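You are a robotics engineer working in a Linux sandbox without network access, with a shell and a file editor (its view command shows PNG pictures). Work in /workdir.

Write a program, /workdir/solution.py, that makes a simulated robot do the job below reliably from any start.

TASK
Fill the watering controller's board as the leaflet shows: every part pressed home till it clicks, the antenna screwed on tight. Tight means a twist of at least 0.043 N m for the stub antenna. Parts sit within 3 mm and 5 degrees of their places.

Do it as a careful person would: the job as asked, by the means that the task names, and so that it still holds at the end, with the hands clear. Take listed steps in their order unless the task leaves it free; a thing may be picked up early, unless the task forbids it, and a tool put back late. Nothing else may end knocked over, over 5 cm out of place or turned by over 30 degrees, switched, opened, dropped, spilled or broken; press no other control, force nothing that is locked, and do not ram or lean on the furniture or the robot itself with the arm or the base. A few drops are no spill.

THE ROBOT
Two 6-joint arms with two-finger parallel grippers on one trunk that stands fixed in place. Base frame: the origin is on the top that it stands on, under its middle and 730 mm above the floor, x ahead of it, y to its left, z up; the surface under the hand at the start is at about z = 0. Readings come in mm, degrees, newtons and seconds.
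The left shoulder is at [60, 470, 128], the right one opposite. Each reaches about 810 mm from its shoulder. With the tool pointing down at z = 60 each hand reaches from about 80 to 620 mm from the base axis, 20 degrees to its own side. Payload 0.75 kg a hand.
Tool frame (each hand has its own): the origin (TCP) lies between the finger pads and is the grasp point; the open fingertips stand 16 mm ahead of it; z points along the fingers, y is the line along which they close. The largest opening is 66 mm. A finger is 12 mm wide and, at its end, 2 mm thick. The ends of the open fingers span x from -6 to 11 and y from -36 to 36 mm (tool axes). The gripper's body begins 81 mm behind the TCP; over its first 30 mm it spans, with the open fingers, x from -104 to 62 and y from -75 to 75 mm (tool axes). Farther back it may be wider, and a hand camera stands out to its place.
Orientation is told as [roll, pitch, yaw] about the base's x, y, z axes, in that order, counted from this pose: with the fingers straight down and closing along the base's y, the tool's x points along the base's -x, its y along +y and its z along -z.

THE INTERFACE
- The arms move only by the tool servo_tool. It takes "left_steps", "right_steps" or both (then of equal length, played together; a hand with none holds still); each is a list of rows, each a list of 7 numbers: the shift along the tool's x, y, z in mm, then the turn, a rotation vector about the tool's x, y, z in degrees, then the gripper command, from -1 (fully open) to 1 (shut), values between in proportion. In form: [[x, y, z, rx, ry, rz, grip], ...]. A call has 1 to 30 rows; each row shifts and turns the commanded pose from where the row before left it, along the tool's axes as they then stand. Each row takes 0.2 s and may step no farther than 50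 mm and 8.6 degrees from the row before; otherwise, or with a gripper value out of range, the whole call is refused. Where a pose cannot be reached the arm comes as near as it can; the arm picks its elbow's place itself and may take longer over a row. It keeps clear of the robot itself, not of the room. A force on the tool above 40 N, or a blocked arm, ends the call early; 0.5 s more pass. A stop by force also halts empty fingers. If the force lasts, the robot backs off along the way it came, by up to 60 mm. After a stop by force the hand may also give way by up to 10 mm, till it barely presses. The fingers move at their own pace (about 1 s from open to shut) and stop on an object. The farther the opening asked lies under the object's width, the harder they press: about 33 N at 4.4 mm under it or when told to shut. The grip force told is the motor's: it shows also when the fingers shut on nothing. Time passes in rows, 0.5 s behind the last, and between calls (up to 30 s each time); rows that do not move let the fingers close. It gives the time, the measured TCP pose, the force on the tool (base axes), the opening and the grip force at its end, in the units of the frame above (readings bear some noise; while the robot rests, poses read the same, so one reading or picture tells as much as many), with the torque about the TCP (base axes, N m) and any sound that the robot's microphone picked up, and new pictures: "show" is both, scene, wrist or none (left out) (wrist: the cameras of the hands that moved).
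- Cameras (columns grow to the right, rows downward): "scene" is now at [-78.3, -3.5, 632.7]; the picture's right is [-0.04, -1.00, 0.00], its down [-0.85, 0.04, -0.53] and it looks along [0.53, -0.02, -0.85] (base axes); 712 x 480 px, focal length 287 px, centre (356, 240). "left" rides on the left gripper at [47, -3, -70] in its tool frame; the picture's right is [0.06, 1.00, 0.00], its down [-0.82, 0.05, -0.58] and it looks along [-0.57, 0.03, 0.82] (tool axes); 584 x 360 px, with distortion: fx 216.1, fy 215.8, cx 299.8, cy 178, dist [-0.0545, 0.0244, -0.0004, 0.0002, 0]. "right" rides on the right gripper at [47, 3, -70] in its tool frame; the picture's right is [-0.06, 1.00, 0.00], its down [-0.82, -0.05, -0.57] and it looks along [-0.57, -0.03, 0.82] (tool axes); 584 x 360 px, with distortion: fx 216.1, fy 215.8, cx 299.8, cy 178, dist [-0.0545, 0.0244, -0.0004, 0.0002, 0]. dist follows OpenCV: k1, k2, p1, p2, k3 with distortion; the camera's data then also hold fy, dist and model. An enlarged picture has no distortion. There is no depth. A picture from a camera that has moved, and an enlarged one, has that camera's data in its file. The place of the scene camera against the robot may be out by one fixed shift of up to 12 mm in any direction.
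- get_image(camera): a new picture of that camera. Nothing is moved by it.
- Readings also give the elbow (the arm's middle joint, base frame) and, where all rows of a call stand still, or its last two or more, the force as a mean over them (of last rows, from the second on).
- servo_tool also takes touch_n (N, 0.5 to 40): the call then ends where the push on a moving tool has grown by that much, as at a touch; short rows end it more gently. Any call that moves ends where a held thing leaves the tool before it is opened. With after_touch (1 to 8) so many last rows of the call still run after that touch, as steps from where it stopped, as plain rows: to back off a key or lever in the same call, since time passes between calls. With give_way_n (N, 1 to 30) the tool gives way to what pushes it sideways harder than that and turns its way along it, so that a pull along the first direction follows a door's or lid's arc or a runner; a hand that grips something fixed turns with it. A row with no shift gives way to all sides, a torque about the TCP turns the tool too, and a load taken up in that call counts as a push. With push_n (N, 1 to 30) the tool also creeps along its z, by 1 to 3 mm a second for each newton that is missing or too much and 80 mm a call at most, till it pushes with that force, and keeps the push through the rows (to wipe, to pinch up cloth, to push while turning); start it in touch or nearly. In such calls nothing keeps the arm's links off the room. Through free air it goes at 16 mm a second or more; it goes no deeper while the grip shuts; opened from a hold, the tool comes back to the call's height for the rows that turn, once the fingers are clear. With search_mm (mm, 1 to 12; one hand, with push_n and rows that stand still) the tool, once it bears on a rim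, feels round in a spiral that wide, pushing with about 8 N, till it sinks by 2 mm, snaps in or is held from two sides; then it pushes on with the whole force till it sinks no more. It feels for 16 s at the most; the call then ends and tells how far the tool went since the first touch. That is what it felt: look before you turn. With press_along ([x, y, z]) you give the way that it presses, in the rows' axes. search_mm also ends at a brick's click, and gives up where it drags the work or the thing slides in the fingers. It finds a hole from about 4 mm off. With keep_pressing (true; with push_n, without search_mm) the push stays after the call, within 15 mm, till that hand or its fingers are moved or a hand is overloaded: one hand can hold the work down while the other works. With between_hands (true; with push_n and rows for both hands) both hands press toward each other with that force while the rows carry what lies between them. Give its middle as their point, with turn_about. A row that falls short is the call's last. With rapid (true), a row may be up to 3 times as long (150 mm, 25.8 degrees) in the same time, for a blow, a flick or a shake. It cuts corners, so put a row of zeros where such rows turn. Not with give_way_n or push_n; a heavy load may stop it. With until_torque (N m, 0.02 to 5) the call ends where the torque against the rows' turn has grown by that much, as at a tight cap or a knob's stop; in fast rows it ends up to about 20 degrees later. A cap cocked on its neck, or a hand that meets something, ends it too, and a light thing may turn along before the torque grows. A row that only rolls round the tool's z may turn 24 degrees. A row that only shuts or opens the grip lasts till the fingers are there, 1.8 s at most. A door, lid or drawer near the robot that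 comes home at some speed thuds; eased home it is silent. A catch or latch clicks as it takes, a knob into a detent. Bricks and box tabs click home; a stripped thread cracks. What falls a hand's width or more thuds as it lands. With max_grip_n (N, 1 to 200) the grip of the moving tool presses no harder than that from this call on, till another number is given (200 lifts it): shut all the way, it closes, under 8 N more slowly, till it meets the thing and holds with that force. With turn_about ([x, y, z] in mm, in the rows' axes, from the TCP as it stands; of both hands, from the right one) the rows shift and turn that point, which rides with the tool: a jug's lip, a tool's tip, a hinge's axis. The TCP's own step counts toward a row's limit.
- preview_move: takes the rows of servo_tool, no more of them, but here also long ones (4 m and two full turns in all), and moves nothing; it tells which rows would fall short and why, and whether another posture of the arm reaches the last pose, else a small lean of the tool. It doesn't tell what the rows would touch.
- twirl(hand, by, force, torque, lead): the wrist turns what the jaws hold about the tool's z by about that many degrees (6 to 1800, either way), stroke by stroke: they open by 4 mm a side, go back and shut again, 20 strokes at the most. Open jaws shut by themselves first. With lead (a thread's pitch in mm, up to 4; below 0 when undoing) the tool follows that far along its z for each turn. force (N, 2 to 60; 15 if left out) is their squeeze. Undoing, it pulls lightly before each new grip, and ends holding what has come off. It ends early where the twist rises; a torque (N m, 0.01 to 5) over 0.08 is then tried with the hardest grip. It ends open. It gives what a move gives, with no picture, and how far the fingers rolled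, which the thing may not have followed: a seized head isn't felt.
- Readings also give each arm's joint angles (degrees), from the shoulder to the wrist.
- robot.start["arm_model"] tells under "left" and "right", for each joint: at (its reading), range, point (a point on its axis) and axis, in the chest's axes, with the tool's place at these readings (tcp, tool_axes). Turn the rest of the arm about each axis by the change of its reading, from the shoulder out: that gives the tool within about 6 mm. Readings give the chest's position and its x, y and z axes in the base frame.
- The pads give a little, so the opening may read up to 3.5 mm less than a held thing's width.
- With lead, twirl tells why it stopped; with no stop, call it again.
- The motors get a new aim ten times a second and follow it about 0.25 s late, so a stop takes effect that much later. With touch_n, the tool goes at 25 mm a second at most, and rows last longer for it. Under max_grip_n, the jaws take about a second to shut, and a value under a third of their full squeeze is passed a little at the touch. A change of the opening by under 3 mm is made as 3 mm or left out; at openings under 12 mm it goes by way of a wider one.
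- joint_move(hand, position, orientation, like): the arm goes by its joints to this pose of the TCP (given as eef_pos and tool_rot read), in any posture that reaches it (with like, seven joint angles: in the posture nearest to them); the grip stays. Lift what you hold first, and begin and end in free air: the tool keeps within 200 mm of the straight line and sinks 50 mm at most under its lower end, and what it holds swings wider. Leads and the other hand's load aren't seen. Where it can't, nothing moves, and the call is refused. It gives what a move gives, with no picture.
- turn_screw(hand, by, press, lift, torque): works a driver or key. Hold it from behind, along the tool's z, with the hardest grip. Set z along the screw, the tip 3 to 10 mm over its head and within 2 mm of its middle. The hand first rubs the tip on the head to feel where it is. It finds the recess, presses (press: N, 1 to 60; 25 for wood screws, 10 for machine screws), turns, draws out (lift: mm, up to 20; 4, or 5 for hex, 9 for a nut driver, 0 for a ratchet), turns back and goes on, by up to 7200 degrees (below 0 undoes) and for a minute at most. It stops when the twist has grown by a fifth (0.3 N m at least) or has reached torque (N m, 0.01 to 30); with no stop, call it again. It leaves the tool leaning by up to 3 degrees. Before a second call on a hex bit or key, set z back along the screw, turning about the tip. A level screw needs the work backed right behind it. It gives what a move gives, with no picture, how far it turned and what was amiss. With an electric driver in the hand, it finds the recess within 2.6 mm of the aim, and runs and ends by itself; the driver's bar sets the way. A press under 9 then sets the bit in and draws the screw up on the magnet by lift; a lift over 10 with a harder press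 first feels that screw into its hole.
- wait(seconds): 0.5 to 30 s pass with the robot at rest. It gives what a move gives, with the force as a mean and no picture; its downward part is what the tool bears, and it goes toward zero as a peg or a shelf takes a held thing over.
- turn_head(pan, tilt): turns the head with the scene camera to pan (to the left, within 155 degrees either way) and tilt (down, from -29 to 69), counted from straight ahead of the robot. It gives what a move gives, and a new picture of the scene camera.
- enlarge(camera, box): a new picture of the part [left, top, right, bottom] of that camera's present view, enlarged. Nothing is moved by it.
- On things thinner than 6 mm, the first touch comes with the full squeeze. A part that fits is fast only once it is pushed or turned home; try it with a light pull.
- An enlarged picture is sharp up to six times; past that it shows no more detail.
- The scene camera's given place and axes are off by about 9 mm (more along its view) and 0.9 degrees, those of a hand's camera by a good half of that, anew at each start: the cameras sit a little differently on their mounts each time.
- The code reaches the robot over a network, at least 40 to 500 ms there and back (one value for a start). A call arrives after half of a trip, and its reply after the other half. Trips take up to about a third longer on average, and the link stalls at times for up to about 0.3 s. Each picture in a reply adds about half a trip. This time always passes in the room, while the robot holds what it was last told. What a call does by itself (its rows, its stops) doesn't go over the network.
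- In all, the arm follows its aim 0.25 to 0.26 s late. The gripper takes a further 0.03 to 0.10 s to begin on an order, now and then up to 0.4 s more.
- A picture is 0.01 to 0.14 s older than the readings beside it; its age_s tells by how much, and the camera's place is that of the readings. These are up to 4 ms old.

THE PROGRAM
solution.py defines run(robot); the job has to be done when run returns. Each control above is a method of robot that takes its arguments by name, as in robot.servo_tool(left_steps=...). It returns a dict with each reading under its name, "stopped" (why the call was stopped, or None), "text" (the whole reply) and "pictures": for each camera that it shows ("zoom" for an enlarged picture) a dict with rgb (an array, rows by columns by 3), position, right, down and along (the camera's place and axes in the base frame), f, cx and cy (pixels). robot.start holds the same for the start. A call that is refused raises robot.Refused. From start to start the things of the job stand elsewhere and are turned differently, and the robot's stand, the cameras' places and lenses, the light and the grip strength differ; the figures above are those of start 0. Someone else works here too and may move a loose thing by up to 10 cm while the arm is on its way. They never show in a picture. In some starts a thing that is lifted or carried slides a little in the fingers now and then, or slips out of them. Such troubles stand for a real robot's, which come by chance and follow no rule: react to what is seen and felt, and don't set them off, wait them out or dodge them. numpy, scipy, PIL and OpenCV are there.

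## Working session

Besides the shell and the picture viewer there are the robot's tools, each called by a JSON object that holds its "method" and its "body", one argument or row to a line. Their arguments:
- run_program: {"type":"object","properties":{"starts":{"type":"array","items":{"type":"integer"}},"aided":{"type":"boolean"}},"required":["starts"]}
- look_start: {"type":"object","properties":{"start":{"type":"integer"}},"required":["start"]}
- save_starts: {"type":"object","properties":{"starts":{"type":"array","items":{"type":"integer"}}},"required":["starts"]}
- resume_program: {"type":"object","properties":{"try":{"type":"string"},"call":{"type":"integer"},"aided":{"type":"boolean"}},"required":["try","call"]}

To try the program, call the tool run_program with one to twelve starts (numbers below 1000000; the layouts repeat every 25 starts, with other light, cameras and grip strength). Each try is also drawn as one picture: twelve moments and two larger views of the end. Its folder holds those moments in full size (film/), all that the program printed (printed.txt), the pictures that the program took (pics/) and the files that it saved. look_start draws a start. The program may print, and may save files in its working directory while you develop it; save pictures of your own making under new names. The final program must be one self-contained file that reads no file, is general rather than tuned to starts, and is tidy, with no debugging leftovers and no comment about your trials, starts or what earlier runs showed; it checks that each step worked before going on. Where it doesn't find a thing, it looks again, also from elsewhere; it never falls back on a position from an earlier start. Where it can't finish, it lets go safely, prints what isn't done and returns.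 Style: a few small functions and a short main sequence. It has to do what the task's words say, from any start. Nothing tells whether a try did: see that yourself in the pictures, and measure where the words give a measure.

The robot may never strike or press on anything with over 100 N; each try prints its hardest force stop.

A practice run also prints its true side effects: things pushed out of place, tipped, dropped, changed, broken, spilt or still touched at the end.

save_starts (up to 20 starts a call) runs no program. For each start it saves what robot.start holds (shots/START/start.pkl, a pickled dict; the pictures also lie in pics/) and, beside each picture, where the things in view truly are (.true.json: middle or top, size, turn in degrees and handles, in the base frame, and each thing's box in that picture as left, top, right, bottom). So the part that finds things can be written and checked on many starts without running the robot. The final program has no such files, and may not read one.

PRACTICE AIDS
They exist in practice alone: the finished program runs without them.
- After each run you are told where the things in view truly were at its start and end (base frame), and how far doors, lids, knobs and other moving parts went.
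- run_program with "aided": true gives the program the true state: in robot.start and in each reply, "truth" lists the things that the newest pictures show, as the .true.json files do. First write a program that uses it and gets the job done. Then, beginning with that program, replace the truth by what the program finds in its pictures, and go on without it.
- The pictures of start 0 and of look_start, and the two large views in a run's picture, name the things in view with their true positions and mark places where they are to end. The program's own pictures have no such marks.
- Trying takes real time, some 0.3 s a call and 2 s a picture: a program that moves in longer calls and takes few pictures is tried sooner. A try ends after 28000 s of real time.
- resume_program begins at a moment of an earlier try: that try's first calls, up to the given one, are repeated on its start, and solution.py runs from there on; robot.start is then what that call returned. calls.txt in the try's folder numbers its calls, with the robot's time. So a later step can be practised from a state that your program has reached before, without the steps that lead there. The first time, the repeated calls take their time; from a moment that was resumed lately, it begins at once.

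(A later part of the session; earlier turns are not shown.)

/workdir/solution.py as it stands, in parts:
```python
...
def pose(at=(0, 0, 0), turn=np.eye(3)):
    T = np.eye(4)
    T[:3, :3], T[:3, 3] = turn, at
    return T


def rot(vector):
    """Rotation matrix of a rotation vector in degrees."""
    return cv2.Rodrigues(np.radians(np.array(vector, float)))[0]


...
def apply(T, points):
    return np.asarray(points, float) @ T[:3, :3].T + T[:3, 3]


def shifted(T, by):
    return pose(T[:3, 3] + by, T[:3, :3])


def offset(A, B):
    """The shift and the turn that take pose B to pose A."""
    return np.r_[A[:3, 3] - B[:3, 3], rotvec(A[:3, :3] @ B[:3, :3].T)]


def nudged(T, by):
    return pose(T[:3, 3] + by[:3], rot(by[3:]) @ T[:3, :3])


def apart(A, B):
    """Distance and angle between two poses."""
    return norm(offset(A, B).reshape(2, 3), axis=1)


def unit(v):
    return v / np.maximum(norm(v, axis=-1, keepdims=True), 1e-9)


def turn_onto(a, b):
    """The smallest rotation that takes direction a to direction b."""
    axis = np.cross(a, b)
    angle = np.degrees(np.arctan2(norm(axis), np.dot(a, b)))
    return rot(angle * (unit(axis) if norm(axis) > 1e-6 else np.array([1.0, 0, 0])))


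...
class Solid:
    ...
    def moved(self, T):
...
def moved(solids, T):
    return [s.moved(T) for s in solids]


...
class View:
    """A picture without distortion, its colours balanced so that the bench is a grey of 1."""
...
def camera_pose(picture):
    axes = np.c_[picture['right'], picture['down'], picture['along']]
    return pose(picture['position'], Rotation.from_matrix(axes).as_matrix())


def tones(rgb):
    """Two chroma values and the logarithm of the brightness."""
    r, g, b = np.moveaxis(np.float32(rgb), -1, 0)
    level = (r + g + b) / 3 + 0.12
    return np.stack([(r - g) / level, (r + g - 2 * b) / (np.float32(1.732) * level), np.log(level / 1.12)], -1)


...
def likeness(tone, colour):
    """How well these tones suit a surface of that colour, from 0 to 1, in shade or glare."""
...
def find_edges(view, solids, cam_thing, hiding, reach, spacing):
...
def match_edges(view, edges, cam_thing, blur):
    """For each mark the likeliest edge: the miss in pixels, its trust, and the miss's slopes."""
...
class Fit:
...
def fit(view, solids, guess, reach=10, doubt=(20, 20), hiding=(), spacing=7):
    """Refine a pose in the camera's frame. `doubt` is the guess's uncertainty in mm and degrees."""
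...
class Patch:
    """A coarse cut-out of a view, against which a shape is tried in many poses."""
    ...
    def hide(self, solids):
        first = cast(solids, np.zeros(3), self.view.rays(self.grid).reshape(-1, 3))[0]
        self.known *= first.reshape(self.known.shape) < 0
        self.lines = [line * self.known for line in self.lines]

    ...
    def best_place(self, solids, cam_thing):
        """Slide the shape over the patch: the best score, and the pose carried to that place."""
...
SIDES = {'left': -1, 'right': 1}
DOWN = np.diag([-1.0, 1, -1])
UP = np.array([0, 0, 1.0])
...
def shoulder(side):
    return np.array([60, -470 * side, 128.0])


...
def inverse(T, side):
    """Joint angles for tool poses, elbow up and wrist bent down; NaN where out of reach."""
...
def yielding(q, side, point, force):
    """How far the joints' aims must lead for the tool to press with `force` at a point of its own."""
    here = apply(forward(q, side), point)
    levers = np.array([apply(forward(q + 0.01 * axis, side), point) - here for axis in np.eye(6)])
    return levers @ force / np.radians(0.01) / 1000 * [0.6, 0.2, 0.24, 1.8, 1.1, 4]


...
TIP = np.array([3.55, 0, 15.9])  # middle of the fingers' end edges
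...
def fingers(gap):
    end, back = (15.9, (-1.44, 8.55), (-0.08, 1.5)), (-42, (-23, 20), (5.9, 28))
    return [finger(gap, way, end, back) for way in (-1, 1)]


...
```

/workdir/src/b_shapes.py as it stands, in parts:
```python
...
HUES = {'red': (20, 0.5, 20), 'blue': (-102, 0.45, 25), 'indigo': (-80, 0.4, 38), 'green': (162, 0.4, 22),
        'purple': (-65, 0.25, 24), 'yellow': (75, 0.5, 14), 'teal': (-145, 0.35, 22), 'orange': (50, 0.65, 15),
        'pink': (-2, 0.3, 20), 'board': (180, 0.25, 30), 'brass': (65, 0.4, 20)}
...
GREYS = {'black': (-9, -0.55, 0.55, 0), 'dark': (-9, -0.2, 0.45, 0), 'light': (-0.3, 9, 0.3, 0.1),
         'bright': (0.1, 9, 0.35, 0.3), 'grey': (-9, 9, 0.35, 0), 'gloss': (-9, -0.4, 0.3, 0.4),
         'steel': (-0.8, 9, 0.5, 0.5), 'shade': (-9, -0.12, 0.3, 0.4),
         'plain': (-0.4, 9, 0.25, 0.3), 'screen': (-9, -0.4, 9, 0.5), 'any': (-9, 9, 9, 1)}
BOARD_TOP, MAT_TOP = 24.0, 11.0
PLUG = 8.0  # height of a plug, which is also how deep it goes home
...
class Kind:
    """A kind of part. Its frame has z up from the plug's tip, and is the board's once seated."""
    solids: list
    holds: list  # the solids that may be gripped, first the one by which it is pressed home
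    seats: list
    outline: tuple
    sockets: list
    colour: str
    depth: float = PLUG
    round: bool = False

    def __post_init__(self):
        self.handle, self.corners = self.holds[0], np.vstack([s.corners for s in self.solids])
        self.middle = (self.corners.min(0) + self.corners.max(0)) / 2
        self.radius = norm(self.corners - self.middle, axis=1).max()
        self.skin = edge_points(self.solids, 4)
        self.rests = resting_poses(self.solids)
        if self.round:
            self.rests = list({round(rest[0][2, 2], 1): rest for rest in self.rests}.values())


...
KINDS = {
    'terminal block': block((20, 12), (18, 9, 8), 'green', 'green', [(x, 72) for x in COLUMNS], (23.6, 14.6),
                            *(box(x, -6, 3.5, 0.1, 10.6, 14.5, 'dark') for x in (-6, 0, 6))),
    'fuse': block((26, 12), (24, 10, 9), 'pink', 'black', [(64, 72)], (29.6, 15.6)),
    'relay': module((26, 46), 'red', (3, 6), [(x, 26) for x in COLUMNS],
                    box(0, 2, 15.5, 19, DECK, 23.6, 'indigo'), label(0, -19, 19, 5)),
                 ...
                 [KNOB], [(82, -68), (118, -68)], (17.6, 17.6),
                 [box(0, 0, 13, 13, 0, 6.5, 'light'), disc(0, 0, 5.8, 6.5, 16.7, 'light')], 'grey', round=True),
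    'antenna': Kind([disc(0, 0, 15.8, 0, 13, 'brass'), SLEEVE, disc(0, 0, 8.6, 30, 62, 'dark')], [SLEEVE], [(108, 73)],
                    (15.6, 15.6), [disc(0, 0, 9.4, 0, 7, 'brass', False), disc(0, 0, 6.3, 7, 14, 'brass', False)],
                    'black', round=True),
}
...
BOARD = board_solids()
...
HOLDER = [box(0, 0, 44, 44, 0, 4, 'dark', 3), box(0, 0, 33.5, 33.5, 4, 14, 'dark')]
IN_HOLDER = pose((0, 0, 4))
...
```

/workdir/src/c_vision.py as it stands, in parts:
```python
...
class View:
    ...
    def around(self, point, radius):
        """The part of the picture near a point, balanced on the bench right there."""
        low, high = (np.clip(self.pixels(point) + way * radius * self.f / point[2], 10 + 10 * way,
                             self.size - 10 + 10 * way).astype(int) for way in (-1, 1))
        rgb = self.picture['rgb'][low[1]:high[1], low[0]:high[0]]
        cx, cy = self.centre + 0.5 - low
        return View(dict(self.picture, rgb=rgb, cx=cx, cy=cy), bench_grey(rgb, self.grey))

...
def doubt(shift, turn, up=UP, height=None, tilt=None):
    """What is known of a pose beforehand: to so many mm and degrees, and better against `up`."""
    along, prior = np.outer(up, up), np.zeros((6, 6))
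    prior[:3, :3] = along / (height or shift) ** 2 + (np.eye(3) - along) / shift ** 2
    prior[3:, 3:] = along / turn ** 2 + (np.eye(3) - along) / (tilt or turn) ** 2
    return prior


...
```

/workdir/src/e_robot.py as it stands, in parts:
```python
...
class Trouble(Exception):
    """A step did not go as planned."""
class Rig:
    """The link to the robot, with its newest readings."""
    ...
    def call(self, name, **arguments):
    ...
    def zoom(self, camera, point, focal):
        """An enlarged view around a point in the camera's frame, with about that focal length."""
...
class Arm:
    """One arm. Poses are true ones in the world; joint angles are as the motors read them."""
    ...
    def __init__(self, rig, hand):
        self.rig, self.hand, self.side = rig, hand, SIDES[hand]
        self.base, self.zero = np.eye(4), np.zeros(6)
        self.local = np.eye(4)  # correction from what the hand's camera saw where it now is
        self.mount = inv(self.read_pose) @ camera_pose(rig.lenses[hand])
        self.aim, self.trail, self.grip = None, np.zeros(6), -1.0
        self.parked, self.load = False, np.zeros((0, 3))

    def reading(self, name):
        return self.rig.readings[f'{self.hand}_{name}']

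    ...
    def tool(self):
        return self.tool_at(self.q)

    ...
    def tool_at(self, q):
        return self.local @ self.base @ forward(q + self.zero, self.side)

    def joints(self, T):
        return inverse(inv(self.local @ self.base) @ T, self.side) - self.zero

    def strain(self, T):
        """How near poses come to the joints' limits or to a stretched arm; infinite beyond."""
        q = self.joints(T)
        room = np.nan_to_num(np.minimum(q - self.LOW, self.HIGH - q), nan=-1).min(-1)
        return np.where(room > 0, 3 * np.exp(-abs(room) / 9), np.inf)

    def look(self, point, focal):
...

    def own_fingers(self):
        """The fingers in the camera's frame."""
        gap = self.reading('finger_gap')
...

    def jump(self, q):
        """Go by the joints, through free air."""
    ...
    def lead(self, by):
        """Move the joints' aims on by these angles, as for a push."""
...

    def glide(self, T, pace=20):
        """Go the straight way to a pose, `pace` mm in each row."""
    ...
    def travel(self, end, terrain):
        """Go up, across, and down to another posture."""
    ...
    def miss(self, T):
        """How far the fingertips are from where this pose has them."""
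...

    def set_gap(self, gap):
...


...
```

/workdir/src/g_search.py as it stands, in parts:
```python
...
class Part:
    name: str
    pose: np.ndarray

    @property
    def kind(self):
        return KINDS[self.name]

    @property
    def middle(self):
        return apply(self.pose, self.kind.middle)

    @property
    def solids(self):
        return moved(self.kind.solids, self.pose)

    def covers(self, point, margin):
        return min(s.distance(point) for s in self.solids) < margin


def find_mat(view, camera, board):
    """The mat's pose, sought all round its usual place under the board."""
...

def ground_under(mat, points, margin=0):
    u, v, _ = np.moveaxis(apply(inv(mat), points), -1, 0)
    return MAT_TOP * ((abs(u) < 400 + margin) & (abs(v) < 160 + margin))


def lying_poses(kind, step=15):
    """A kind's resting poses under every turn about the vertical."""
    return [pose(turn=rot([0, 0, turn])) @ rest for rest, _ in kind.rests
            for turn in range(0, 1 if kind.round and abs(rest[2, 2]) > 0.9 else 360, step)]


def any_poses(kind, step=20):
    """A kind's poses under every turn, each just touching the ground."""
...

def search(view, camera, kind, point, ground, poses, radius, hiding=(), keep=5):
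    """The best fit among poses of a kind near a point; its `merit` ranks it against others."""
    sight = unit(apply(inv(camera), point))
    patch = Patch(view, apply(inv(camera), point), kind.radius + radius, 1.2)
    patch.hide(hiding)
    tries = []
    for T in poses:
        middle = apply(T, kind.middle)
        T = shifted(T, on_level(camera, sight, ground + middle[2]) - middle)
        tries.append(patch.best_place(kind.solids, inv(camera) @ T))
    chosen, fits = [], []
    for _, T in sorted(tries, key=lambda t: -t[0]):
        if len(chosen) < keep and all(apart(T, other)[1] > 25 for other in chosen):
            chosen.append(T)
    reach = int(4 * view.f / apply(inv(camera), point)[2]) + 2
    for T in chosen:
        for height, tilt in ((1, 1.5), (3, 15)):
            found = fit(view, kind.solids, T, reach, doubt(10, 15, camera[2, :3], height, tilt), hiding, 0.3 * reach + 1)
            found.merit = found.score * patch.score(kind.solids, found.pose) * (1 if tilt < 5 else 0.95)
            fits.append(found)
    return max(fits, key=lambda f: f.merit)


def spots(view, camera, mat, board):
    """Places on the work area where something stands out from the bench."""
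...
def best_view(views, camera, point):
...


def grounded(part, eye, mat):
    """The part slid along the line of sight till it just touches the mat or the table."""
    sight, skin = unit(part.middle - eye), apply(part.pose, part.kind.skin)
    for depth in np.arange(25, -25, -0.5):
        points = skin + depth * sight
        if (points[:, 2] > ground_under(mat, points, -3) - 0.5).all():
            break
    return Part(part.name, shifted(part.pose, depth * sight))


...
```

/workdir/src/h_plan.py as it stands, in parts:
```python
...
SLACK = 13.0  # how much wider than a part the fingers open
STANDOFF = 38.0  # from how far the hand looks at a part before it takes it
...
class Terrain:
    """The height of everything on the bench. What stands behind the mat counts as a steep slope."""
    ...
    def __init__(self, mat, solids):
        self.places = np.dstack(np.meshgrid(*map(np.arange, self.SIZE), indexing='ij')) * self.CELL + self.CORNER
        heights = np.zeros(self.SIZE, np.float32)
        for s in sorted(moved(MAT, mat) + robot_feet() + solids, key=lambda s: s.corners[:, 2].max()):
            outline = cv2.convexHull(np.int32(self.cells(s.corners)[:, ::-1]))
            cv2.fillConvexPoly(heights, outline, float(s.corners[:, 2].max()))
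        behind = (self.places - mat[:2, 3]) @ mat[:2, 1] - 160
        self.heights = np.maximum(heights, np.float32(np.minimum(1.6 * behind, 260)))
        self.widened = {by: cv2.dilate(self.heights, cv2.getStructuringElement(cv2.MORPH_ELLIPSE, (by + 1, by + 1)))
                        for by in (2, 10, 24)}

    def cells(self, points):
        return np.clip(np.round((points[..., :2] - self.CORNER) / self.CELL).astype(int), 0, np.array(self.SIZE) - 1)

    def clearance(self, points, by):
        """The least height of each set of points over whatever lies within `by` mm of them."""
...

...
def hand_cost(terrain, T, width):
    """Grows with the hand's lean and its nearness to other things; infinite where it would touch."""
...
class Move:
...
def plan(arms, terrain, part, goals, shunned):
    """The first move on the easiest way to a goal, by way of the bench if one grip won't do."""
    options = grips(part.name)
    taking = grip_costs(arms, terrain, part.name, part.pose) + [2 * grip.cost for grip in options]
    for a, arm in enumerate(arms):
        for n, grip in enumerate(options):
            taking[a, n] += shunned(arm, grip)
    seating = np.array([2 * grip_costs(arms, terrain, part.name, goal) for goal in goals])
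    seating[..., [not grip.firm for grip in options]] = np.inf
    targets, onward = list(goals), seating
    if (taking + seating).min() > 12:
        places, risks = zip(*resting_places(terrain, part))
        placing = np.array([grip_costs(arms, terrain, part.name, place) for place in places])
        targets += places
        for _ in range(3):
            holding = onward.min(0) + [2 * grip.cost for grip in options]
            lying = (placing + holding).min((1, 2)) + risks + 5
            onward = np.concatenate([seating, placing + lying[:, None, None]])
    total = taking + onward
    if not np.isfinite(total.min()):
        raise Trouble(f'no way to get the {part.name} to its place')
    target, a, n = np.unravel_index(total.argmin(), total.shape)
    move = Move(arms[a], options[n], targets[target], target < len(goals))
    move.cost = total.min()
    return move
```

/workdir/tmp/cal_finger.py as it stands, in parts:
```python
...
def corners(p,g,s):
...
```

```bash
cd /workdir && cat > tools/build.py <<'E'
import sys,glob,re
# build.py UPTO [extra files]: concatenate src modules up to a letter, plus extras, into solution.py; UPTO=final strips '#D' lines
final=sys.argv[1]=='final'
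txt=''.join(open(f).read() for f in sorted(glob.glob('/workdir/src/[a-z]_*.py')) if final or f.split('/')[-1][0]<=sys.argv[1])
if final: txt=''.join(l for l in txt.splitlines(True) if not l.rstrip().endswith('#D'))
txt+=''.join('\n\n'+open(f).read() for f in sys.argv[2:])
open('/workdir/solution.py','w').write(txt); compile(txt,'s','exec'); print(txt.count('\n'),'lines')
E
cat > src/f_calibrate.py <<'E'


# ---------------------------------------------------------------- calibration

BOARD_BULK = [s for s in BOARD if s.colour not in ('line', 'any')]
# Views of the board for one arm: place aimed at on its own side, distance, turn and lean of the hand.
SIGHTS = [((40, 0), 200, 0, (0, 0)), ((60, 20), 110, 0, (0, 10)), ((80, -30), 100, -80, (-25, 0)),
          ((20, 30), 100, 10, (20, -25)), ((90, 40), 100, 80, (25, 15)), ((60, -40), 100, 165, (0, -20)),
          ((90, 0), 90, 120, (-10, 30))]


def parking(arm):
    return inverse(pose((250, -520 * arm.side, 330), DOWN), arm.side)


def on_level(camera, rays, height):
    """Where rays of a camera meet a level plane."""
    rays = rays @ camera[:3, :3].T
    return camera[:3, 3] + rays * (height - camera[2, 3]) / np.minimum(rays[..., 2:], -0.05)


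def level(T):
    """The board's pose with the tilt and the height that it must have."""
    return pose((*T[:2, 3], BOARD_TOP), turn_onto(T[:3, 2], UP) @ T[:3, :3])


def board_guesses(view, camera):
    """Poses of the board that suit the large green patches in the picture."""
    green = np.uint8((likeness(view.tones, 'board') > 0.5) & (norm(view.tones[..., :2], axis=2) > 0.25))
    green = cv2.morphologyEx(cv2.morphologyEx(green, cv2.MORPH_OPEN, np.ones((3, 3))), cv2.MORPH_CLOSE, np.ones((5, 5)))
    for outline in cv2.findContours(green, cv2.RETR_EXTERNAL, cv2.CHAIN_APPROX_SIMPLE)[0]:
        ground = on_level(camera, view.rays(outline[:, 0]), BOARD_TOP)
        middle, size, angle = cv2.minAreaRect(np.float32(ground[:, :2]))
        if 200 < max(size) < 350 and 130 < min(size) < 260:
            angle += 90 * (size[1] > size[0])
            yield from (pose((*middle, BOARD_TOP), rot([0, 0, angle + half])) for half in (0, 180))


def search_board(view, guess, hiding, radius, seated=()):
    """Fit the board where the guess may be out by `radius` mm and some degrees."""
    ray = view.rays(view.size / 2)
    centre = ray * (guess[:3, 3] @ guess[:3, 2]) / (ray @ guess[:3, 2])
    span = 0.5 * centre[2] * view.size[1] / view.f + 30
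    patch = Patch(view, centre, span + radius, span / 60)
    patch.hide(hiding)
    near = [s for s in [*BOARD_BULK, *seated]
            if norm(apply(guess, s.middle) - centre) + s.radius < span * 1.3 or span > 130]
    tries = [patch.best_place(near, pose(turn=rot(ray * turn)) @ guess) for turn in (-6, -3, 0, 3, 6)] if near else []
    return fit(view, [*BOARD, *seated], max(tries, key=lambda t: t[0], default=(0, guess))[1], 20, doubt(20, 20), hiding)


def see_fingers(arm):
    """The fit of the open fingers in the hand's own picture, if it is a good one."""
    view = arm.look(apply(arm.tool, (0, 0, 5)), 420)
    found = fit(view, fingers(arm.reading('finger_gap')), inv(arm.mount), 40, doubt(5, 1))
    note('fingers', found.score)  #D
    return [found] if found.score > 0.7 else []


def sight_poses(arm, board):
    """The places of SIGHTS with the hand's pose for each, leaning outward as far as its reach needs."""
    for (u, v), distance, turn, lean in SIGHTS:
        target = apply(board, (arm.side * u, v, 0))
        outward = unit(np.cross(target - shoulder(arm.side), UP))
        for extra in (0, 10, 20, 30, 40):
            R = rot(outward * extra) @ rot([-arm.side * lean[0], lean[1], 0]) @ rot([0, 0, -arm.side * turn]) @ DOWN
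            T = pose(target - R[:, 2] * distance, R)
            if arm.strain(T) < 2:
                yield target, T
                break


def calibrate(arm, board):
    """Learn the joints' zero errors and the camera's true place from views of board and fingers."""
    sights, tips = [], []

    def adopt(x):
        arm.base, arm.zero, arm.mount = pose(x[:3]), x[3:9], arm.told_mount @ nudged(np.eye(4), x[9:])
        return x

    def whitened(T, found, floor):
        spread = found.spread + np.diag(np.repeat(np.square(floor), 3))
        return np.linalg.solve(np.linalg.cholesky(spread), offset(T, found.pose))

    def misses(x):
        adopt(x)
        return np.concatenate(
            [x / [15, 15, 3, 1, 0.4, 0.4, 2, 2, 2, 4, 4, 4, 0.7, 0.7, 0.7]]
            + [whitened(inv(arm.tool_at(q) @ arm.mount) @ board, found, (0.4, 0.12)) for q, found in sights]
            + [whitened(inv(arm.mount), found, (0.1, 0.1)) for found in tips])

    x = adopt(np.zeros(15))
    for target, T in sight_poses(arm, board):
        arm.jump(arm.joints(T))
        if not tips:
            tips = see_fingers(arm)
            x = adopt(least_squares(misses, x).x)
        view = arm.look(target, 260 if T[2, 3] > 170 else 380)
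        found = search_board(view, inv(arm.camera) @ board, arm.own_fingers(), 50 if len(sights) < 3 else 20)
        note('sight', found.score)  #D
        if found.score > 0.55:
            sights.append((arm.q, found))
        x = adopt(least_squares(misses, x, loss='soft_l1').x)
    note('calibrated', arm.hand, x, np.sqrt(np.mean(misses(x)[15:] ** 2)) if sights else 0)  #D
    return len(tips) > 0 and len(sights) >= 4
E
sed -i 's/self.mount = inv(self.read_pose) @ camera_pose/self.mount = self.told_mount = inv(self.read_pose) @ camera_pose/' src/e_robot.py
python - <<'E'
s=open('/workdir/src/g_search.py').read()
a=s.index("def ground_under"); b=s.index("def lying_poses")
s=s[:a]+s[b:]
s=s.replace('''def search(view, camera, kind, point, ground, poses, radius, hiding=(), keep=5):
    """The best fit among poses of a kind near a point; its `merit` ranks it against others."""''','''def search(view, camera, kind, point, ground, poses, radius, hiding=(), beside=(), keep=5):
    """The best fit among poses of a kind near a point; its `merit` ranks it against others."""''')
s=s.replace("            found = fit(view, kind.solids, T, reach, doubt(10, 15, camera[2, :3], height, tilt), hiding, 0.3 * reach + 1)","            prior = doubt(10, 15, camera[2, :3], height, tilt)\n            found = fit(view, kind.solids, T, reach, prior, [*hiding, *beside], 0.3 * reach + 1)")
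a=s.index("def grounded")
s=s[:a]+'''def drop_to_rest(part, way, terrain):
    """How far a part must slide along a way to just touch the ground."""
    skin = apply(part.pose, part.kind.skin)
    return next((by for by in np.arange(30, -30, -0.25) if terrain.clearance(skin + by * way, 0) >= 0), 0)


def identify(views, camera, terrain, places, wanted, known, poses_of):
    """Parts of the wanted kinds at these places, the most telling fits first."""
    found, wanted = [], list(wanted)
    for names in ({n for n in wanted if KINDS[n].colour in HUES}, {n for n in wanted if KINDS[n].colour in GREYS}):
        candidates, poses = [], {name: poses_of(KINDS[name]) for name in names}
        for point in places:
            if any(part.covers(point, 6) for part in known + found):
                continue
            view = best_view(views, camera, point).around(apply(inv(camera), point), 75)
            near = Patch(view, apply(inv(camera), point), 22).tones
            for name in sorted(n for n in names if likeness(near, KINDS[n].colour).sum() > 60):
                seen = search(view, camera, KINDS[name], point, terrain.ground(point), poses[name], 20, keep=3)
                part = Part(name, camera @ seen.pose)
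                sight = unit(part.middle - camera[:3, 3])
                candidates.append((seen, Part(name, shifted(part.pose, sight * drop_to_rest(part, sight, terrain)))))
        for seen, part in sorted(candidates, key=lambda c: -c[0].merit):
            clash = any(other.covers(part.middle, 4) or part.covers(other.middle, 4) for other in known + found)
            if part.name in wanted and seen.score > 0.5 and terrain.behind(part.middle) < 5 and not clash:
                wanted.remove(part.name)
                found.append(part)
                note('found', part.name, part.middle, tilt_of(part.pose), seen.score, seen.merit)  #D
    return found
'''
open('/workdir/src/g_search.py','w').write(s)
s=open('/workdir/src/h_plan.py').read()
a=s.index("        behind = (self.places"); b=s.index("    def cells")
s=s[:a]+'''        self.mat = mat
        self.heights = np.maximum(heights, np.float32(np.minimum(1.6 * self.behind(self.places), 260)))
        self.widened = {by: cv2.dilate(self.heights, cv2.getStructuringElement(cv2.MORPH_ELLIPSE, (by + 1, by + 1)))
                        for by in (2, 10, 24)}
        self.widened[0] = cv2.erode(heights, np.ones((3, 3)))

    def behind(self, points):
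        """How far points lie behind the mat's back edge."""
        return (points[..., :2] - self.mat[:2, 3]) @ self.mat[:2, 1] - 160

    def ground(self, point):
        return point[2] - self.clearance(point[None], 0)

'''+s[b:]
s=s.replace("    move = Move(arms[a], options[n], targets[target], target < len(goals))\n    move.cost = total.min()\n    return move\n","    note('plan', arms[a].hand, n, options[n].width, 'lean', 180 - tilt_of(part.pose @ options[n].pose), 180 - tilt_of(targets[target] @ options[n].pose), 'to', targets[target][:3, 3], tilt_of(targets[target]), 'cost', total.min())  #D\n    return Move(arms[a], options[n], targets[target], target < len(goals))\n")
open('/workdir/src/h_plan.py','w').write(s)
s=open('/workdir/src/b_shapes.py').read()
s=s.replace("    depth: float = PLUG\n    round: bool = False","    depth: float = PLUG  # how far it goes down from where it meets its socket\n    sits: float = 0.0  # height over the board once it is home\n    round: bool = False")
s=s.replace("'grey', round=True)","'grey', 9.2, 7.5, True)").replace("'black', round=True)","'black', 6, 8, True)")
open('/workdir/src/b_shapes.py','w').write(s)
E
cat > src/i_bench.py <<'E'


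# ---------------------------------------------------------------- the bench

class Bench:
    """What is known of the board and of the things around it."""

    def __init__(self, rig):
        self.rig, self.arms = rig, [Arm(rig, hand) for hand in SIDES]
        self.camera = self.board = self.mat = None
        self.loose, self.seated, self.fixtures, self.mistaken = [], [], [], []

    @property
    def fitted(self):
        """The solids of the seated parts, in the board's frame."""
        return [s for part in self.seated for s in part.solids]

    def terrain(self, without=None, parts=True):
        board = [s for s in BOARD if s.colour != 'line'] + self.fitted
        others = [s for part in self.loose if part is not without and parts for s in part.solids]
        return Terrain(self.mat, moved(board, self.board) + self.fixtures + others)

    def park(self, keep=None):
        for arm in self.arms:
            if arm is not keep and not arm.parked:
                arm.local = np.eye(4)
                if self.mat is None:
                    arm.jump(parking(arm))
                else:
                    arm.travel(parking(arm), self.terrain())
                arm.parked = True

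    def see_board(self):
        """Find the board from the head. The first time, this also settles where that camera is."""
        self.park()
        picture = self.rig.call('get_image', camera='scene')['pictures']['scene']
        whole = View(picture, self.rig.greys['scene'])
        camera = camera_pose(picture) if self.camera is None else self.camera
        guesses = [*board_guesses(whole, camera), *[self.board] * (self.board is not None)]
        if not guesses:
            raise Trouble('the board is not in view')
        view = self.rig.zoom('scene', apply(inv(camera), guesses[0][:3, 3]), 1150)
        found = max((search_board(view, inv(camera) @ guess, [], 25, self.fitted) for guess in guesses),
                    key=lambda f: f.score)
        note('board', found.score, (camera @ found.pose)[:3, 3])  #D
        if found.score < 0.45:
            raise Trouble('the board is not clear to see')
        self.board = level(camera @ found.pose)
        if self.camera is None:
            self.camera = self.board @ inv(found.pose)
            self.mat = find_mat(whole, self.camera, self.board)

    def set_up(self):
        """Find the board and calibrate both arms on it, anew where it has been moved meanwhile."""
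        self.park()
        self.rig.call('turn_head', pan=0, tilt=58)
        self.see_board()
        for arm in self.arms:
            for _ in range(4):
                board = self.board
                good = calibrate(arm, board)
                self.see_board()
                if good and (apart(board, self.board) < (1.5, 0.7)).all():
                    break
            else:
                raise Trouble(f'the {arm.hand} arm could not be calibrated')

    @property
    def missing(self):
        """The kinds of the parts that are neither seated nor known to lie somewhere."""
        names = [name for name, kind in KINDS.items() for _ in kind.seats]
        for part in self.loose + self.seated:
            names.remove(part.name)
        return names

    def gather(self, views, camera, places, poses_of):
        """Look for the missing parts at these places in the views."""
        wanted = self.missing + ['holder'] * (not self.fixtures)
        wanted = [name for name in wanted if name != 'antenna' or self.fixtures]
        known = self.loose + self.mistaken + [Part(part.name, self.board @ part.pose) for part in self.seated]
        for part in identify(views, camera, self.terrain(parts=False), places, wanted, known, poses_of):
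            if part.name == 'holder':
                self.fixtures, part = moved(HOLDER, part.pose), Part('antenna', part.pose @ IN_HOLDER)
            self.loose.append(part)

    def survey(self, name):
        """Look over the bench from the head, ever more thoroughly till a part of that kind is found."""
        self.see_board()
        views = [self.rig.zoom('scene', apply(inv(self.camera), (x, y, 15)), 1100)
                 for x in (190, 420) for y in (310, 0, -310)]
        places = [point for view in views for point in spots(view, self.camera, self.mat, self.board)
                  if best_view(views, self.camera, point) is view]
        for poses_of in (lying_poses, any_poses):
            self.gather(views, self.camera, places, poses_of)
            if any(part.name == name for part in self.loose):
                return
E
cat > src/j_work.py <<'E'


# ---------------------------------------------------------------- taking a part

def go(bench, arm, T, part=None):
    """Bring a hand to a pose, the other arm being out of the way."""
    bench.park(keep=arm)
    if (apart(arm.tool, T) < (25, 15)).all():
        return arm.glide(T)
    arm.local = np.eye(4)
    if not np.isfinite(arm.joints(T)).all():
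        raise Trouble('the place is out of reach')
    arm.travel(arm.joints(T), bench.terrain(part))


def viewpoints(bench, point, seen_from):
    """An arm and a pose for a look at a point, from another side than those before."""
    terrain, options = bench.terrain(), []
    for arm, turn, lean in itertools.product(bench.arms, range(0, 360, 30), (0, 20, -20)):
        R = rot([0, 0, turn]) @ rot([0, lean, 0]) @ DOWN
        T = pose(point - R[:, 2] * 75, R)
        sight = unit((T @ arm.mount)[:3, 3] - point)
        alike = max([sight @ unit(eye - point) for eye in seen_from], default=0)
        options.append((arm.strain(T) + hand_cost(terrain, T, 50) + arm.parked + 10 * alike, len(options), arm, T))
    cost, _, arm, T = min(options)
    if not np.isfinite(cost):
        raise Trouble('no view of the place')
    return arm, T


def sight(bench, arm, part):
    """Fit the part in the hand's picture, and tell whether that can be trusted."""
    kind, camera, terrain = part.kind, arm.camera, bench.terrain(part)
    view = arm.look(part.middle, 500).around(apply(inv(camera), part.middle), 90)
    ground = apply(part.pose, kind.corners)[:, 2].min()
    beside = moved(bench.fixtures, inv(camera))
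    seen = Fit(np.eye(4), merit=-np.inf)
    for poses in ([shifted(part.pose, -ground * UP)] + lying_poses(kind), any_poses(kind)):
        if seen.score < 0.65:
            again = search(view, camera, kind, part.middle, ground, poses, 14, arm.own_fingers(), beside, 6)
            seen = max(seen, again, key=lambda f: f.merit)
    found = Part(part.name, squared(kind, camera @ seen.pose))
    agrees = norm(apply(found.pose, kind.corners) - apply(part.pose, kind.corners), axis=1).max() < 10 \
        or kind.round and norm(found.middle - part.middle) < 8
    note('sight', part.name, seen.score, seen.merit, 'moved', found.middle - part.middle, apart(found.pose, part.pose)[1], 'tilt', tilt_of(found.pose), 'drop', drop_to_rest(found, -UP, terrain), pic=(view, kind.solids, seen.pose))  #D
    if seen.score > 0.45:
        drop = drop_to_rest(found, -UP, terrain)
        correction = pose(-UP * drop * (abs(drop) < 4))
        part.pose, arm.local = correction @ found.pose, correction @ arm.local
    return seen.score > (0.48 if agrees else 0.65)


def squared(kind, T):
    """A round part's pose with its x axis level, as its turn about its own axis is of no account."""
    if not kind.round:
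        return T
    across = np.cross(UP, T[:3, 2]) if abs(T[2, 2]) < 0.98 else np.cross([0, 1, 0], T[:3, 2])
    return pose(T[:3, 3], np.c_[unit(across), np.cross(T[:3, 2], unit(across)), T[:3, 2]])


def locate(bench, arm, part):
    """Make sure of the part's pose, from other sides if need be. One that isn't there is forgotten."""
    eyes = []
    while not sight(bench, arm, part):
        eyes.append(arm.camera[:3, 3])
        if len(eyes) == 3:
            bench.loose.remove(part)
            raise Trouble(f'the {part.name} is not where it was seen')
        arm, T = viewpoints(bench, part.middle, eyes)
        go(bench, arm, T)


def approach(bench, part, goals, failed):
    """Bring a hand up to the part, till the look from there bears the planned move out."""
    looked = None
    for _ in range(6):
        def shunned(arm, grip):
            return 4 * failed.count(id(grip)) - 1.5 * (looked == (arm, id(grip)))
        try:
            move = plan(bench.arms, bench.terrain(part), part, goals, shunned)
            arm, ready = move.arm, part.pose @ move.grip.pose @ pose(-STANDOFF * UP)
            if looked and not arm.parked and (apart(arm.tool, ready) < (12, 12)).all():
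                return move
            looked = arm, id(move.grip)
        except Trouble:
            if looked:
                raise
            arm, ready = viewpoints(bench, part.middle, [])
            looked = arm, None
        go(bench, arm, ready)
        locate(bench, arm, part)
    raise Trouble(f'no steady view of the {part.name}')


def see_held(arm, kind, held, view):
    """The pose of the part between the fingers, where it may have slid or turned."""
    closing, hiding = arm.mount[1, :3], arm.own_fingers()
    prior = doubt(3, 8, closing, 1, 3)
    seen = fit(view, kind.solids, inv(arm.mount) @ held, 14, prior, hiding)
    if seen.score < 0.68:
        patch = Patch(view, apply(inv(arm.mount) @ held, kind.middle), kind.radius + 12)
        patch.hide(hiding)
        for turn in (0, -12, 12, -25, 25, -40, 40):
            guess = inv(arm.mount) @ pose(TIP, rot([0, turn, 0])) @ pose(-TIP) @ held
            again = fit(view, kind.solids, patch.best_place(kind.solids, guess)[1], 14, prior, hiding)
            seen = again if again.score > seen.score + 0.03 else seen
    note('held', seen.score, offset(arm.mount @ seen.pose, held), 'gap', arm.reading('finger_gap'), pic=(view, kind.solids, seen.pose, hiding))  #D
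    if seen.score < 0.4:
        return held
    found = arm.mount @ seen.pose
    if kind.round:
        found[:3, :3] = turn_onto(held[:3, 2], found[:3, 2]) @ held[:3, :3]
    arm.load = apply(found, kind.corners)
    return found


def look_ahead(arm):
    return arm.look(apply(arm.tool, (0, 0, 35)), 420)


def take(arm, part, grip):
    """Grip the part and lift it; tells its pose in the hand."""
    T = part.pose @ grip.pose
    arm.set_gap(grip.width + SLACK)
    arm.glide(T @ pose(-13 * UP))
    arm.glide(T, 5)
    if norm(arm.miss(T)) > 1.6:
        arm.glide(T)
    note('at part', arm.miss(T))  #D
    held = inv(arm.tool) @ part.pose
    arm.set_gap(0)
    note('gripped', arm.reading('finger_gap'), grip.width, arm.miss(T))  #D
    if abs(arm.reading('finger_gap') + 1.3 - grip.width) > 3:
        raise Trouble(f'the fingers did not close well on the {part.name}')
    held[1, 3] = inv(grip.pose)[1, 3]
    arm.load = apply(held, part.kind.corners)
    arm.glide(shifted(arm.tool, STANDOFF * UP), 13)
    return see_held(arm, part.kind, held, look_ahead(arm))


def let_go(arm):
    """Open the fingers a little and draw the hand back."""
    arm.set_gap(min(arm.reading('finger_gap') + SLACK + 1.3, 66))
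    arm.load = np.zeros((0, 3))
    arm.glide(arm.tool @ pose(-STANDOFF * UP), 13)


def put_down(bench, arm, part, held, target):
    """Set the part down on the bench for a new grip."""
    go(bench, arm, shifted(target, 30 * UP) @ inv(held), part)
    held = see_held(arm, part.kind, held, look_ahead(arm))
    arm.glide(shifted(target, 8 * UP) @ inv(held))
    arm.glide(shifted(target, -0.7 * UP) @ inv(held), 4)
    note('put', offset(arm.tool @ held, target), arm.reading('force'))  #D
    part.pose = target
    let_go(arm)


# ---------------------------------------------------------------- seating a part

def see_seat(bench, arm, kind, held):
    """Fit the held part and the board in one picture, and correct the arm by it."""
    view = look_ahead(arm)
    held = see_held(arm, kind, held, view)
    hiding, guess = arm.own_fingers() + moved(kind.solids, inv(arm.mount) @ held), inv(arm.camera) @ bench.board
    seen = fit(view, BOARD + bench.fitted, guess, 14, doubt(3, 1), hiding)
    if seen.score < 0.6:
        seen = max(seen, search_board(view, guess, hiding, 15, bench.fitted), key=lambda f: f.score)
    note('seat', seen.score, seen.marks, offset(arm.camera @ seen.pose, bench.board), pic=(view, BOARD + bench.fitted, seen.pose, hiding))  #D
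    if seen.score < 0.5 or apart(arm.camera @ seen.pose, bench.board)[0] > 9:
        return None
    arm.local = bench.board @ inv(arm.camera @ seen.pose) @ arm.local
    return held


def misfit(arm, kind, held, S):
    """How far the held part's plugs are out of line with the seat, and how high above it."""
    feet = kind.corners[kind.corners[:, 2] < 0.1]
    off = apply(inv(S) @ arm.tool @ held, feet) - feet
    return (norm(off.mean(0)[:2]) if kind.round else norm(off[:, :2], axis=1).max()), off[:, 2].mean()


def line_up(bench, arm, part, held, seat):
    """Bring the part just over its socket; tells its pose in the hand."""
    kind = part.kind
    for _ in range(3):
        go(bench, arm, bench.board @ seat @ pose(32 * UP) @ inv(held), part)
        seen = see_seat(bench, arm, kind, held)
        if seen is not None:
            break
        bench.see_board()
    else:
        raise Trouble('the seat is not clear to see')
    held, S = seen, bench.board @ seat
    for attempt in range(4):
        arm.glide(S @ pose((kind.depth + 3.5) * UP) @ inv(held), 10)
        if attempt < 2:
            held = see_seat(bench, arm, kind, held)
        if held is None:
            raise Trouble('the seat is not clear to see')
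        note('over', offset(inv(S) @ arm.tool @ held, np.eye(4)), misfit(arm, kind, held, S))  #D
        if misfit(arm, kind, held, S)[0] < 0.8:
            break
    return held


def press(arm, point, before):
    """Push straight down at a point of the tool, harder step by step, till there is a click."""
    push, steps = yielding(arm.q, arm.side, point, -4 * UP), 0
    try:
        while arm.rig.clicks == before and steps < 7:
            arm.lead(push)
            steps += 1
            note('push', 4 * steps, arm.tool[:3, 3], arm.reading('force'))  #D
        arm.lead(-steps * push)
    except Trouble:
        note('push stopped')  #D
        pass
    return arm.rig.clicks > before


def plug_in(bench, arm, part, held, seat):
    """Line the part up and press it home; tells whether it clicked."""
    before = arm.rig.clicks
    for _ in range(3):
        held = line_up(bench, arm, part, held, seat)
        S = bench.board @ seat
        arm.glide(S @ inv(held), 3)
        note('down', offset(inv(S) @ arm.tool @ held, np.eye(4)), arm.reading('force'))  #D
        if press(arm, held[:3, 3], before):
            note('home', offset(inv(S) @ arm.tool @ held, np.eye(4)))  #D
            see_seat(bench, arm, part.kind, held)  #D
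            return True
        arm.glide(shifted(arm.tool, 20 * UP), 7)
    return False


def screw_on(bench, arm, part, held, seat):
    held = line_up(bench, arm, part, held, seat)
    S = bench.board @ seat
    arm.glide(S @ inv(held), 3)
    note('down', offset(inv(S) @ arm.tool @ held, np.eye(4)), arm.reading('force'))  #D
    for _ in range(2):
        arm.aim = None
        reply = arm.rig.call('twirl', hand=arm.hand, by=1080, force=15, torque=0.06, lead=0.7)
        note('twirl', offset(inv(S) @ arm.tool @ held, np.eye(4)), txt(reply))  #D
        look_ahead(arm)  #D
    return True


def recover(bench):
    """After a mishap: free the hands and draw them up."""
    for arm in bench.arms:
        if not arm.parked:
            try:
                let_go(arm)
            except Trouble:
                arm.load = np.zeros((0, 3))


def fill(bench, name, place):
    """Put a part of this kind on the seat at that place of the board."""
    kind, failed = KINDS[name], []
    seat = pose((*place, kind.sits))
    for _ in range(12):
        try:
            if not any(part.name == name for part in bench.loose):
                bench.survey(name)
            goals = [bench.board @ seat @ pose(turn=rot([0, 0, turn])) for turn in range(0, 360, 90 if kind.round else 360)]
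            parts = [part for part in bench.loose if part.name == name]
            if not parts:
                raise Trouble(f'no {name} is to be seen')
            part = min(parts, key=lambda part: (not part.handled, -part.middle[1]))
            part.handled = True
            note('=====', name, place, part.middle)  #D
            move = approach(bench, part, goals, failed)
            failed.append(id(move.grip))
            held = take(move.arm, part, move.grip)
            if not move.final:
                put_down(bench, move.arm, part, held, move.target)
                continue
            seat = inv(bench.board) @ move.target
            if (screw_on if name == 'antenna' else plug_in)(bench, move.arm, part, held, seat):
                bench.loose.remove(part)
                bench.seated.append(Part(name, seat))
                let_go(move.arm)
                return
            put_down(bench, move.arm, part, held, part.pose)
        except Trouble as trouble:
            note('TROUBLE', trouble)  #D
            recover(bench)
    raise Trouble(f'the {name} could not be seated')


def run(robot):
    bench = Bench(Rig(robot))
    bench.set_up()
    for name, kind in KINDS.items():
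        for place in kind.seats:
            try:
                fill(bench, name, place)
            except Trouble as trouble:
                print('Not done:', trouble)
    bench.park()
E
sed -i 's/^    pose: np.ndarray\n\n    @property/XX/' src/g_search.py && python - <<'E'
s=open('/workdir/src/g_search.py').read()
s=s.replace("    name: str\n    pose: np.ndarray\n","    name: str\n    pose: np.ndarray\n    handled: bool = False\n")
open('/workdir/src/g_search.py','w').write(s)
E
cat > exp/debug.py <<'E'
import pickle, time, traceback
np.set_printoptions(precision=1, suppress=True, linewidth=250)
STATE=dict(rig=None,n=0,calls=0,t0=time.time())
def tilt_of(T): return float(np.degrees(np.arccos(np.clip(T[2,2],-1,1))))
def txt(r): return ' | '.join(l for l in r['text'].split('\n') if not l.startswith(('left_','right_','left joints','right joints','left elbow','right elbow','chest','head','time','stops so','truth')))[:500]
def _fmt(a):
    if isinstance(a,(float,np.floating)): return f'{a:.2f}'
    if isinstance(a,(list,tuple)) and len(a) and not isinstance(a[0],str): return str(np.array(a,float))
    return str(a)
def note(*a,pic=None):
    rig=STATE['rig']; tag=''
    if pic is not None:
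        STATE['n']+=1; tag=f" #{STATE['n']}"; v=pic[0]; im=np.ascontiguousarray(v.picture['rgb'].copy())
        pickle.dump(dict(pic=dict(v.picture,rgb=cv2.imencode('.png',im)[1]),grey=v.grey,pose=pic[2],tag=a[0],name=STATE.get('name'),cams={h:(x.camera,x.mount,x.reading('finger_gap')) for h,x in STATE.get('arms',{}).items() if not x.parked}),open(f"v{STATE['n']:03d}.pkl",'wb'))
        e=find_edges(v,pic[1],pic[2],list(pic[3]) if len(pic)>3 else [],3,5)
        if e is not None:
            for p,t in zip(e.pixels,match_edges(v,e,pic[2],.8)[1]): cv2.circle(im,(int(p[0]*16),int(p[1]*16)),12,(0,255,255) if t>.5 else (255,0,0),-1,cv2.LINE_AA,4)
        cv2.putText(im,tag,(3,18),0,.6,(255,255,0),2); cv2.imwrite(f"v{STATE['n']:03d}.jpg",im[...,::-1])
    if a[0]=='=====': STATE['name']=a[1]
    with open('log.txt','a') as f: f.write(f"{STATE['calls']} {rig.readings['time'] if rig else 0:.0f}s "+' '.join(map(_fmt,a))+tag+'\n')
    if a[0]=='TROUBLE': STATE.setdefault('troubles',[]).append(f"{STATE['calls']}:{STATE.get('name','')[:5]}:{str(a[1])[:60]}")
_call=Rig.call
def _spy(self,name,**k):
    STATE['rig']=self; r=_call(self,name,**k); STATE['calls']+=1
    t=txt(r) if name in('servo_tool','joint_move') else ''
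    if r['stopped'] or 'heard' in t or 'short' in t: note('  reply',name,t)
    return r
Rig.call=_spy
_binit=Bench.__init__
def _bi(self,rig): _binit(self,rig); STATE['arms']={a.hand:a for a in self.arms}; STATE['bench']=self
Bench.__init__=_bi
_run=run
def run(robot):
    try: _run(robot)
    except Exception: note('CRASH',traceback.format_exc()); print(traceback.format_exc()[-600:])
    print('seated',len(STATE['bench'].seated),'real',round(time.time()-STATE['t0']),STATE.get('troubles',[])[:8])
E
python tools/build.py z exp/debug.py && python -m pyflakes solution.py 2>/dev/null | head
```

```text
1657 lines
```

{"method": "run_program", "body": {
  "starts": [26,28]
}}

```text
start 26: the program ran to its end; ended at 3873 s after 1462 calls; force stops 3, the hardest at 47 N; side effects: none; picture: runs/014_start26/film.png
truly, at the start (base frame, mm): carrier board middle [279.0, -15.0, 26.0], turned -90.0 degrees; valve relay middle [339.0, 161.0, 23.0], turned -100.0 degrees; terminal block middle [420.0, -196.0, 17.0], turned 123.0 degrees; valve relay middle [291.0, 233.0, 23.0], turned 128.0 degrees; terminal block middle [466.0, -5.0, 17.0], turned 16.0 degrees; valve relay middle [302.0, 328.0, 23.0], turned 145.0 degrees; terminal block middle [411.0, -85.0, 17.0], turned -114.0 degrees; valve relay middle [433.0, 145.0, 23.0], turned -133.0 degrees; terminal block middle [452.0, -125.0, 17.0], turned -139.0 degrees; power module middle [462.0, -218.0, 23.0], turned 5.0 degrees; wireless board middle [131.0, -24.0, 9.0], turned -139.0 degrees; main controller middle [127.0, 159.0, 10.0], turned 123.0 degrees; timer board middle [189.0, 380.0, 20.0], turned 93.0 degrees; soil sensor board middle [180.0, 267.0, 21.0], turned -32.0 degrees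; display module middle [116.0, -168.0, 8.0], turned -169.0 degrees; alarm buzzer middle [246.0, -207.0, 21.0], turned 96.0 degrees
truly, at the end (base frame, mm): carrier board middle [279.0, -15.0, 26.0], turned -90.0 degrees; valve relay middle [305.0, 9.0, 36.0], turned -90.0 degrees; terminal block middle [420.0, -196.0, 17.0], turned 123.0 degrees; valve relay middle [305.0, 53.0, 36.0], turned -90.0 degrees; terminal block middle [466.0, -5.0, 17.0], turned 16.0 degrees; valve relay middle [305.0, 97.0, 36.0], turned -90.0 degrees; terminal block middle [411.0, -85.0, 17.0], turned -114.0 degrees; valve relay middle [305.0, -35.0, 36.0], turned -90.0 degrees; terminal block middle [452.0, -125.0, 17.0], turned -139.0 degrees; power module middle [305.0, -79.0, 35.0], turned -90.0 degrees; wireless board middle [303.0, -123.0, 33.0], turned -90.0 degrees; main controller middle [233.0, 93.0, 33.0], turned -90.0 degrees; timer board middle [309.0, 261.0, 29.0], turned -29.0 degrees; soil sensor board middle [229.0, 2.0, 33.0], turned -90.0 degrees; display module middle [229.0, -51.0, 32.0], turned -90.0 degrees; alarm buzzer middle [252.0, -119.0, 34.0], turned -90.0 degrees
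Not done: the terminal block could not be seated
Not done: the terminal block could not be seated
Not done: the terminal block could not be seated
Not done: the terminal block could not be seated
Not done: the clock board could not be seated
Not done: the knob could not be seated
Not done: the knob could not be seated
seated 12 real 4641 ['51:termi:no way to get the terminal block to its place', '55:termi:no way to get the terminal block to its place', '59:termi:no way to get the terminal block to its place', '63:termi:no way to get the terminal block to its place', '67:termi:no way to get the terminal block to its place', '71:termi:no way to get the terminal block to its place', '75:termi:no way to get the terminal block to its place', '79:termi:no way to get the terminal block to its place']

start 28: the program ran to its end; ended at 1345 s after 702 calls; force stops 0; side effects: none; picture: runs/014_start28/film.png
truly, at the start (base frame, mm): carrier board middle [279.0, -15.0, 26.0], turned -90.0 degrees; valve relay middle [303.0, 177.0, 23.0], turned -95.0 degrees; terminal block middle [447.0, 16.0, 17.0], turned 136.0 degrees; valve relay middle [174.0, 241.0, 23.0], turned -27.0 degrees; terminal block middle [460.0, -21.0, 17.0], turned 136.0 degrees; valve relay middle [265.0, 300.0, 23.0], turned 32.0 degrees; terminal block middle [391.0, 195.0, 17.0], turned -9.0 degrees; valve relay middle [446.0, 150.0, 23.0], turned 20.0 degrees; terminal block middle [469.0, -97.0, 17.0], turned 35.0 degrees; power module middle [320.0, -220.0, 23.0], turned 38.0 degrees; wireless board middle [115.0, -219.0, 9.0], turned -136.0 degrees; main controller middle [118.0, 63.0, 9.0], turned 12.0 degrees; timer board middle [137.0, 326.0, 9.0], turned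 -13.0 degrees; soil sensor board middle [262.0, 373.0, 21.0], turned 60.0 degrees; display module middle [110.0, -299.0, 8.0], turned 20.0 degrees; alarm buzzer middle [269.0, -347.0, 21.0], turned -18.0 degrees
truly, at the end (base frame, mm): carrier board middle [279.0, -15.0, 26.0], turned -90.0 degrees; valve relay middle [304.0, 9.0, 36.0], turned -90.0 degrees; terminal block middle [447.0, 16.0, 17.0], turned 136.0 degrees; valve relay middle [304.0, 53.0, 36.0], turned -90.0 degrees; terminal block middle [460.0, -21.0, 17.0], turned 136.0 degrees; valve relay middle [304.0, 97.0, 36.0], turned -90.0 degrees; terminal block middle [350.0, 97.0, 34.0], turned 89.0 degrees; valve relay middle [305.0, -35.0, 36.0], turned -89.0 degrees; terminal block middle [469.0, -97.0, 17.0], turned 35.0 degrees; power module middle [305.0, -79.0, 35.0], turned -90.0 degrees; wireless board middle [303.0, -123.0, 33.0], turned -90.0 degrees; main controller middle [232.0, 93.0, 33.0], turned -90.0 degrees; timer board middle [228.0, 45.0, 33.0], turned -90.0 degrees; soil sensor board middle [228.0, 2.0, 33.0], turned -90.0 degrees; display module middle [229.0, -51.0, 32.0], turned -90.0 degrees; alarm buzzer middle [252.0, -119.0, 34.0], turned -90.0 degrees
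Not done: the terminal block could not be seated
Not done: the terminal block could not be seated
Not done: the terminal block could not be seated
Not done: the knob could not be seated
seated 15 real 1988 ['81:termi:no way to get the terminal block to its place', '85:termi:no way to get the terminal block to its place', '89:termi:no way to get the terminal block to its place', '93:termi:no way to get the terminal block to its place', '97:termi:no way to get the terminal block to its place', '101:termi:no way to get the terminal block to its place', '105:termi:no way to get the terminal block to its place', '109:termi:no way to get the terminal block to its place']
```

```bash
cd /workdir && ls pics | head -20; ls runs/002_start1/pics runs/004_start0/pics runs/005_start0/pics | head -50; ls runs/014_start28/film
```

```text
runs/002_start1/pics:
000_left.json
000_left.png
000_right.json
000_right.png
000_scene.json
000_scene.png

runs/004_start0/pics:
000_left.json
000_left.png
000_right.json
000_right.png
000_scene.json
000_scene.png
003_scene.json
003_scene.png
004_zoom.json
004_zoom.png
005_zoom.json
005_zoom.png
006_zoom.json
006_zoom.png
007_zoom.json
007_zoom.png
008_zoom.json
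008_zoom.png
009_zoom.json
009_zoom.png
010_zoom.json
010_zoom.png
011_zoom.json
011_zoom.png

runs/005_start0/pics:
000_left.json
000_left.png
000_right.json
000_right.png
000_scene.json
000_scene.png
003_scene.json
003_scene.png
004_zoom.json
004_zoom.png
005_zoom.json
005_zoom.png
006_zoom.json
006_zoom.png
007_zoom.json
00_0s.png
01_34s.png
02_102s.png
03_146s.png
04_210s.png
05_295s.png
06_453s.png
07_623s.png
08_760s.png
09_897s.png
10_1108s.png
11_1345s.png
```

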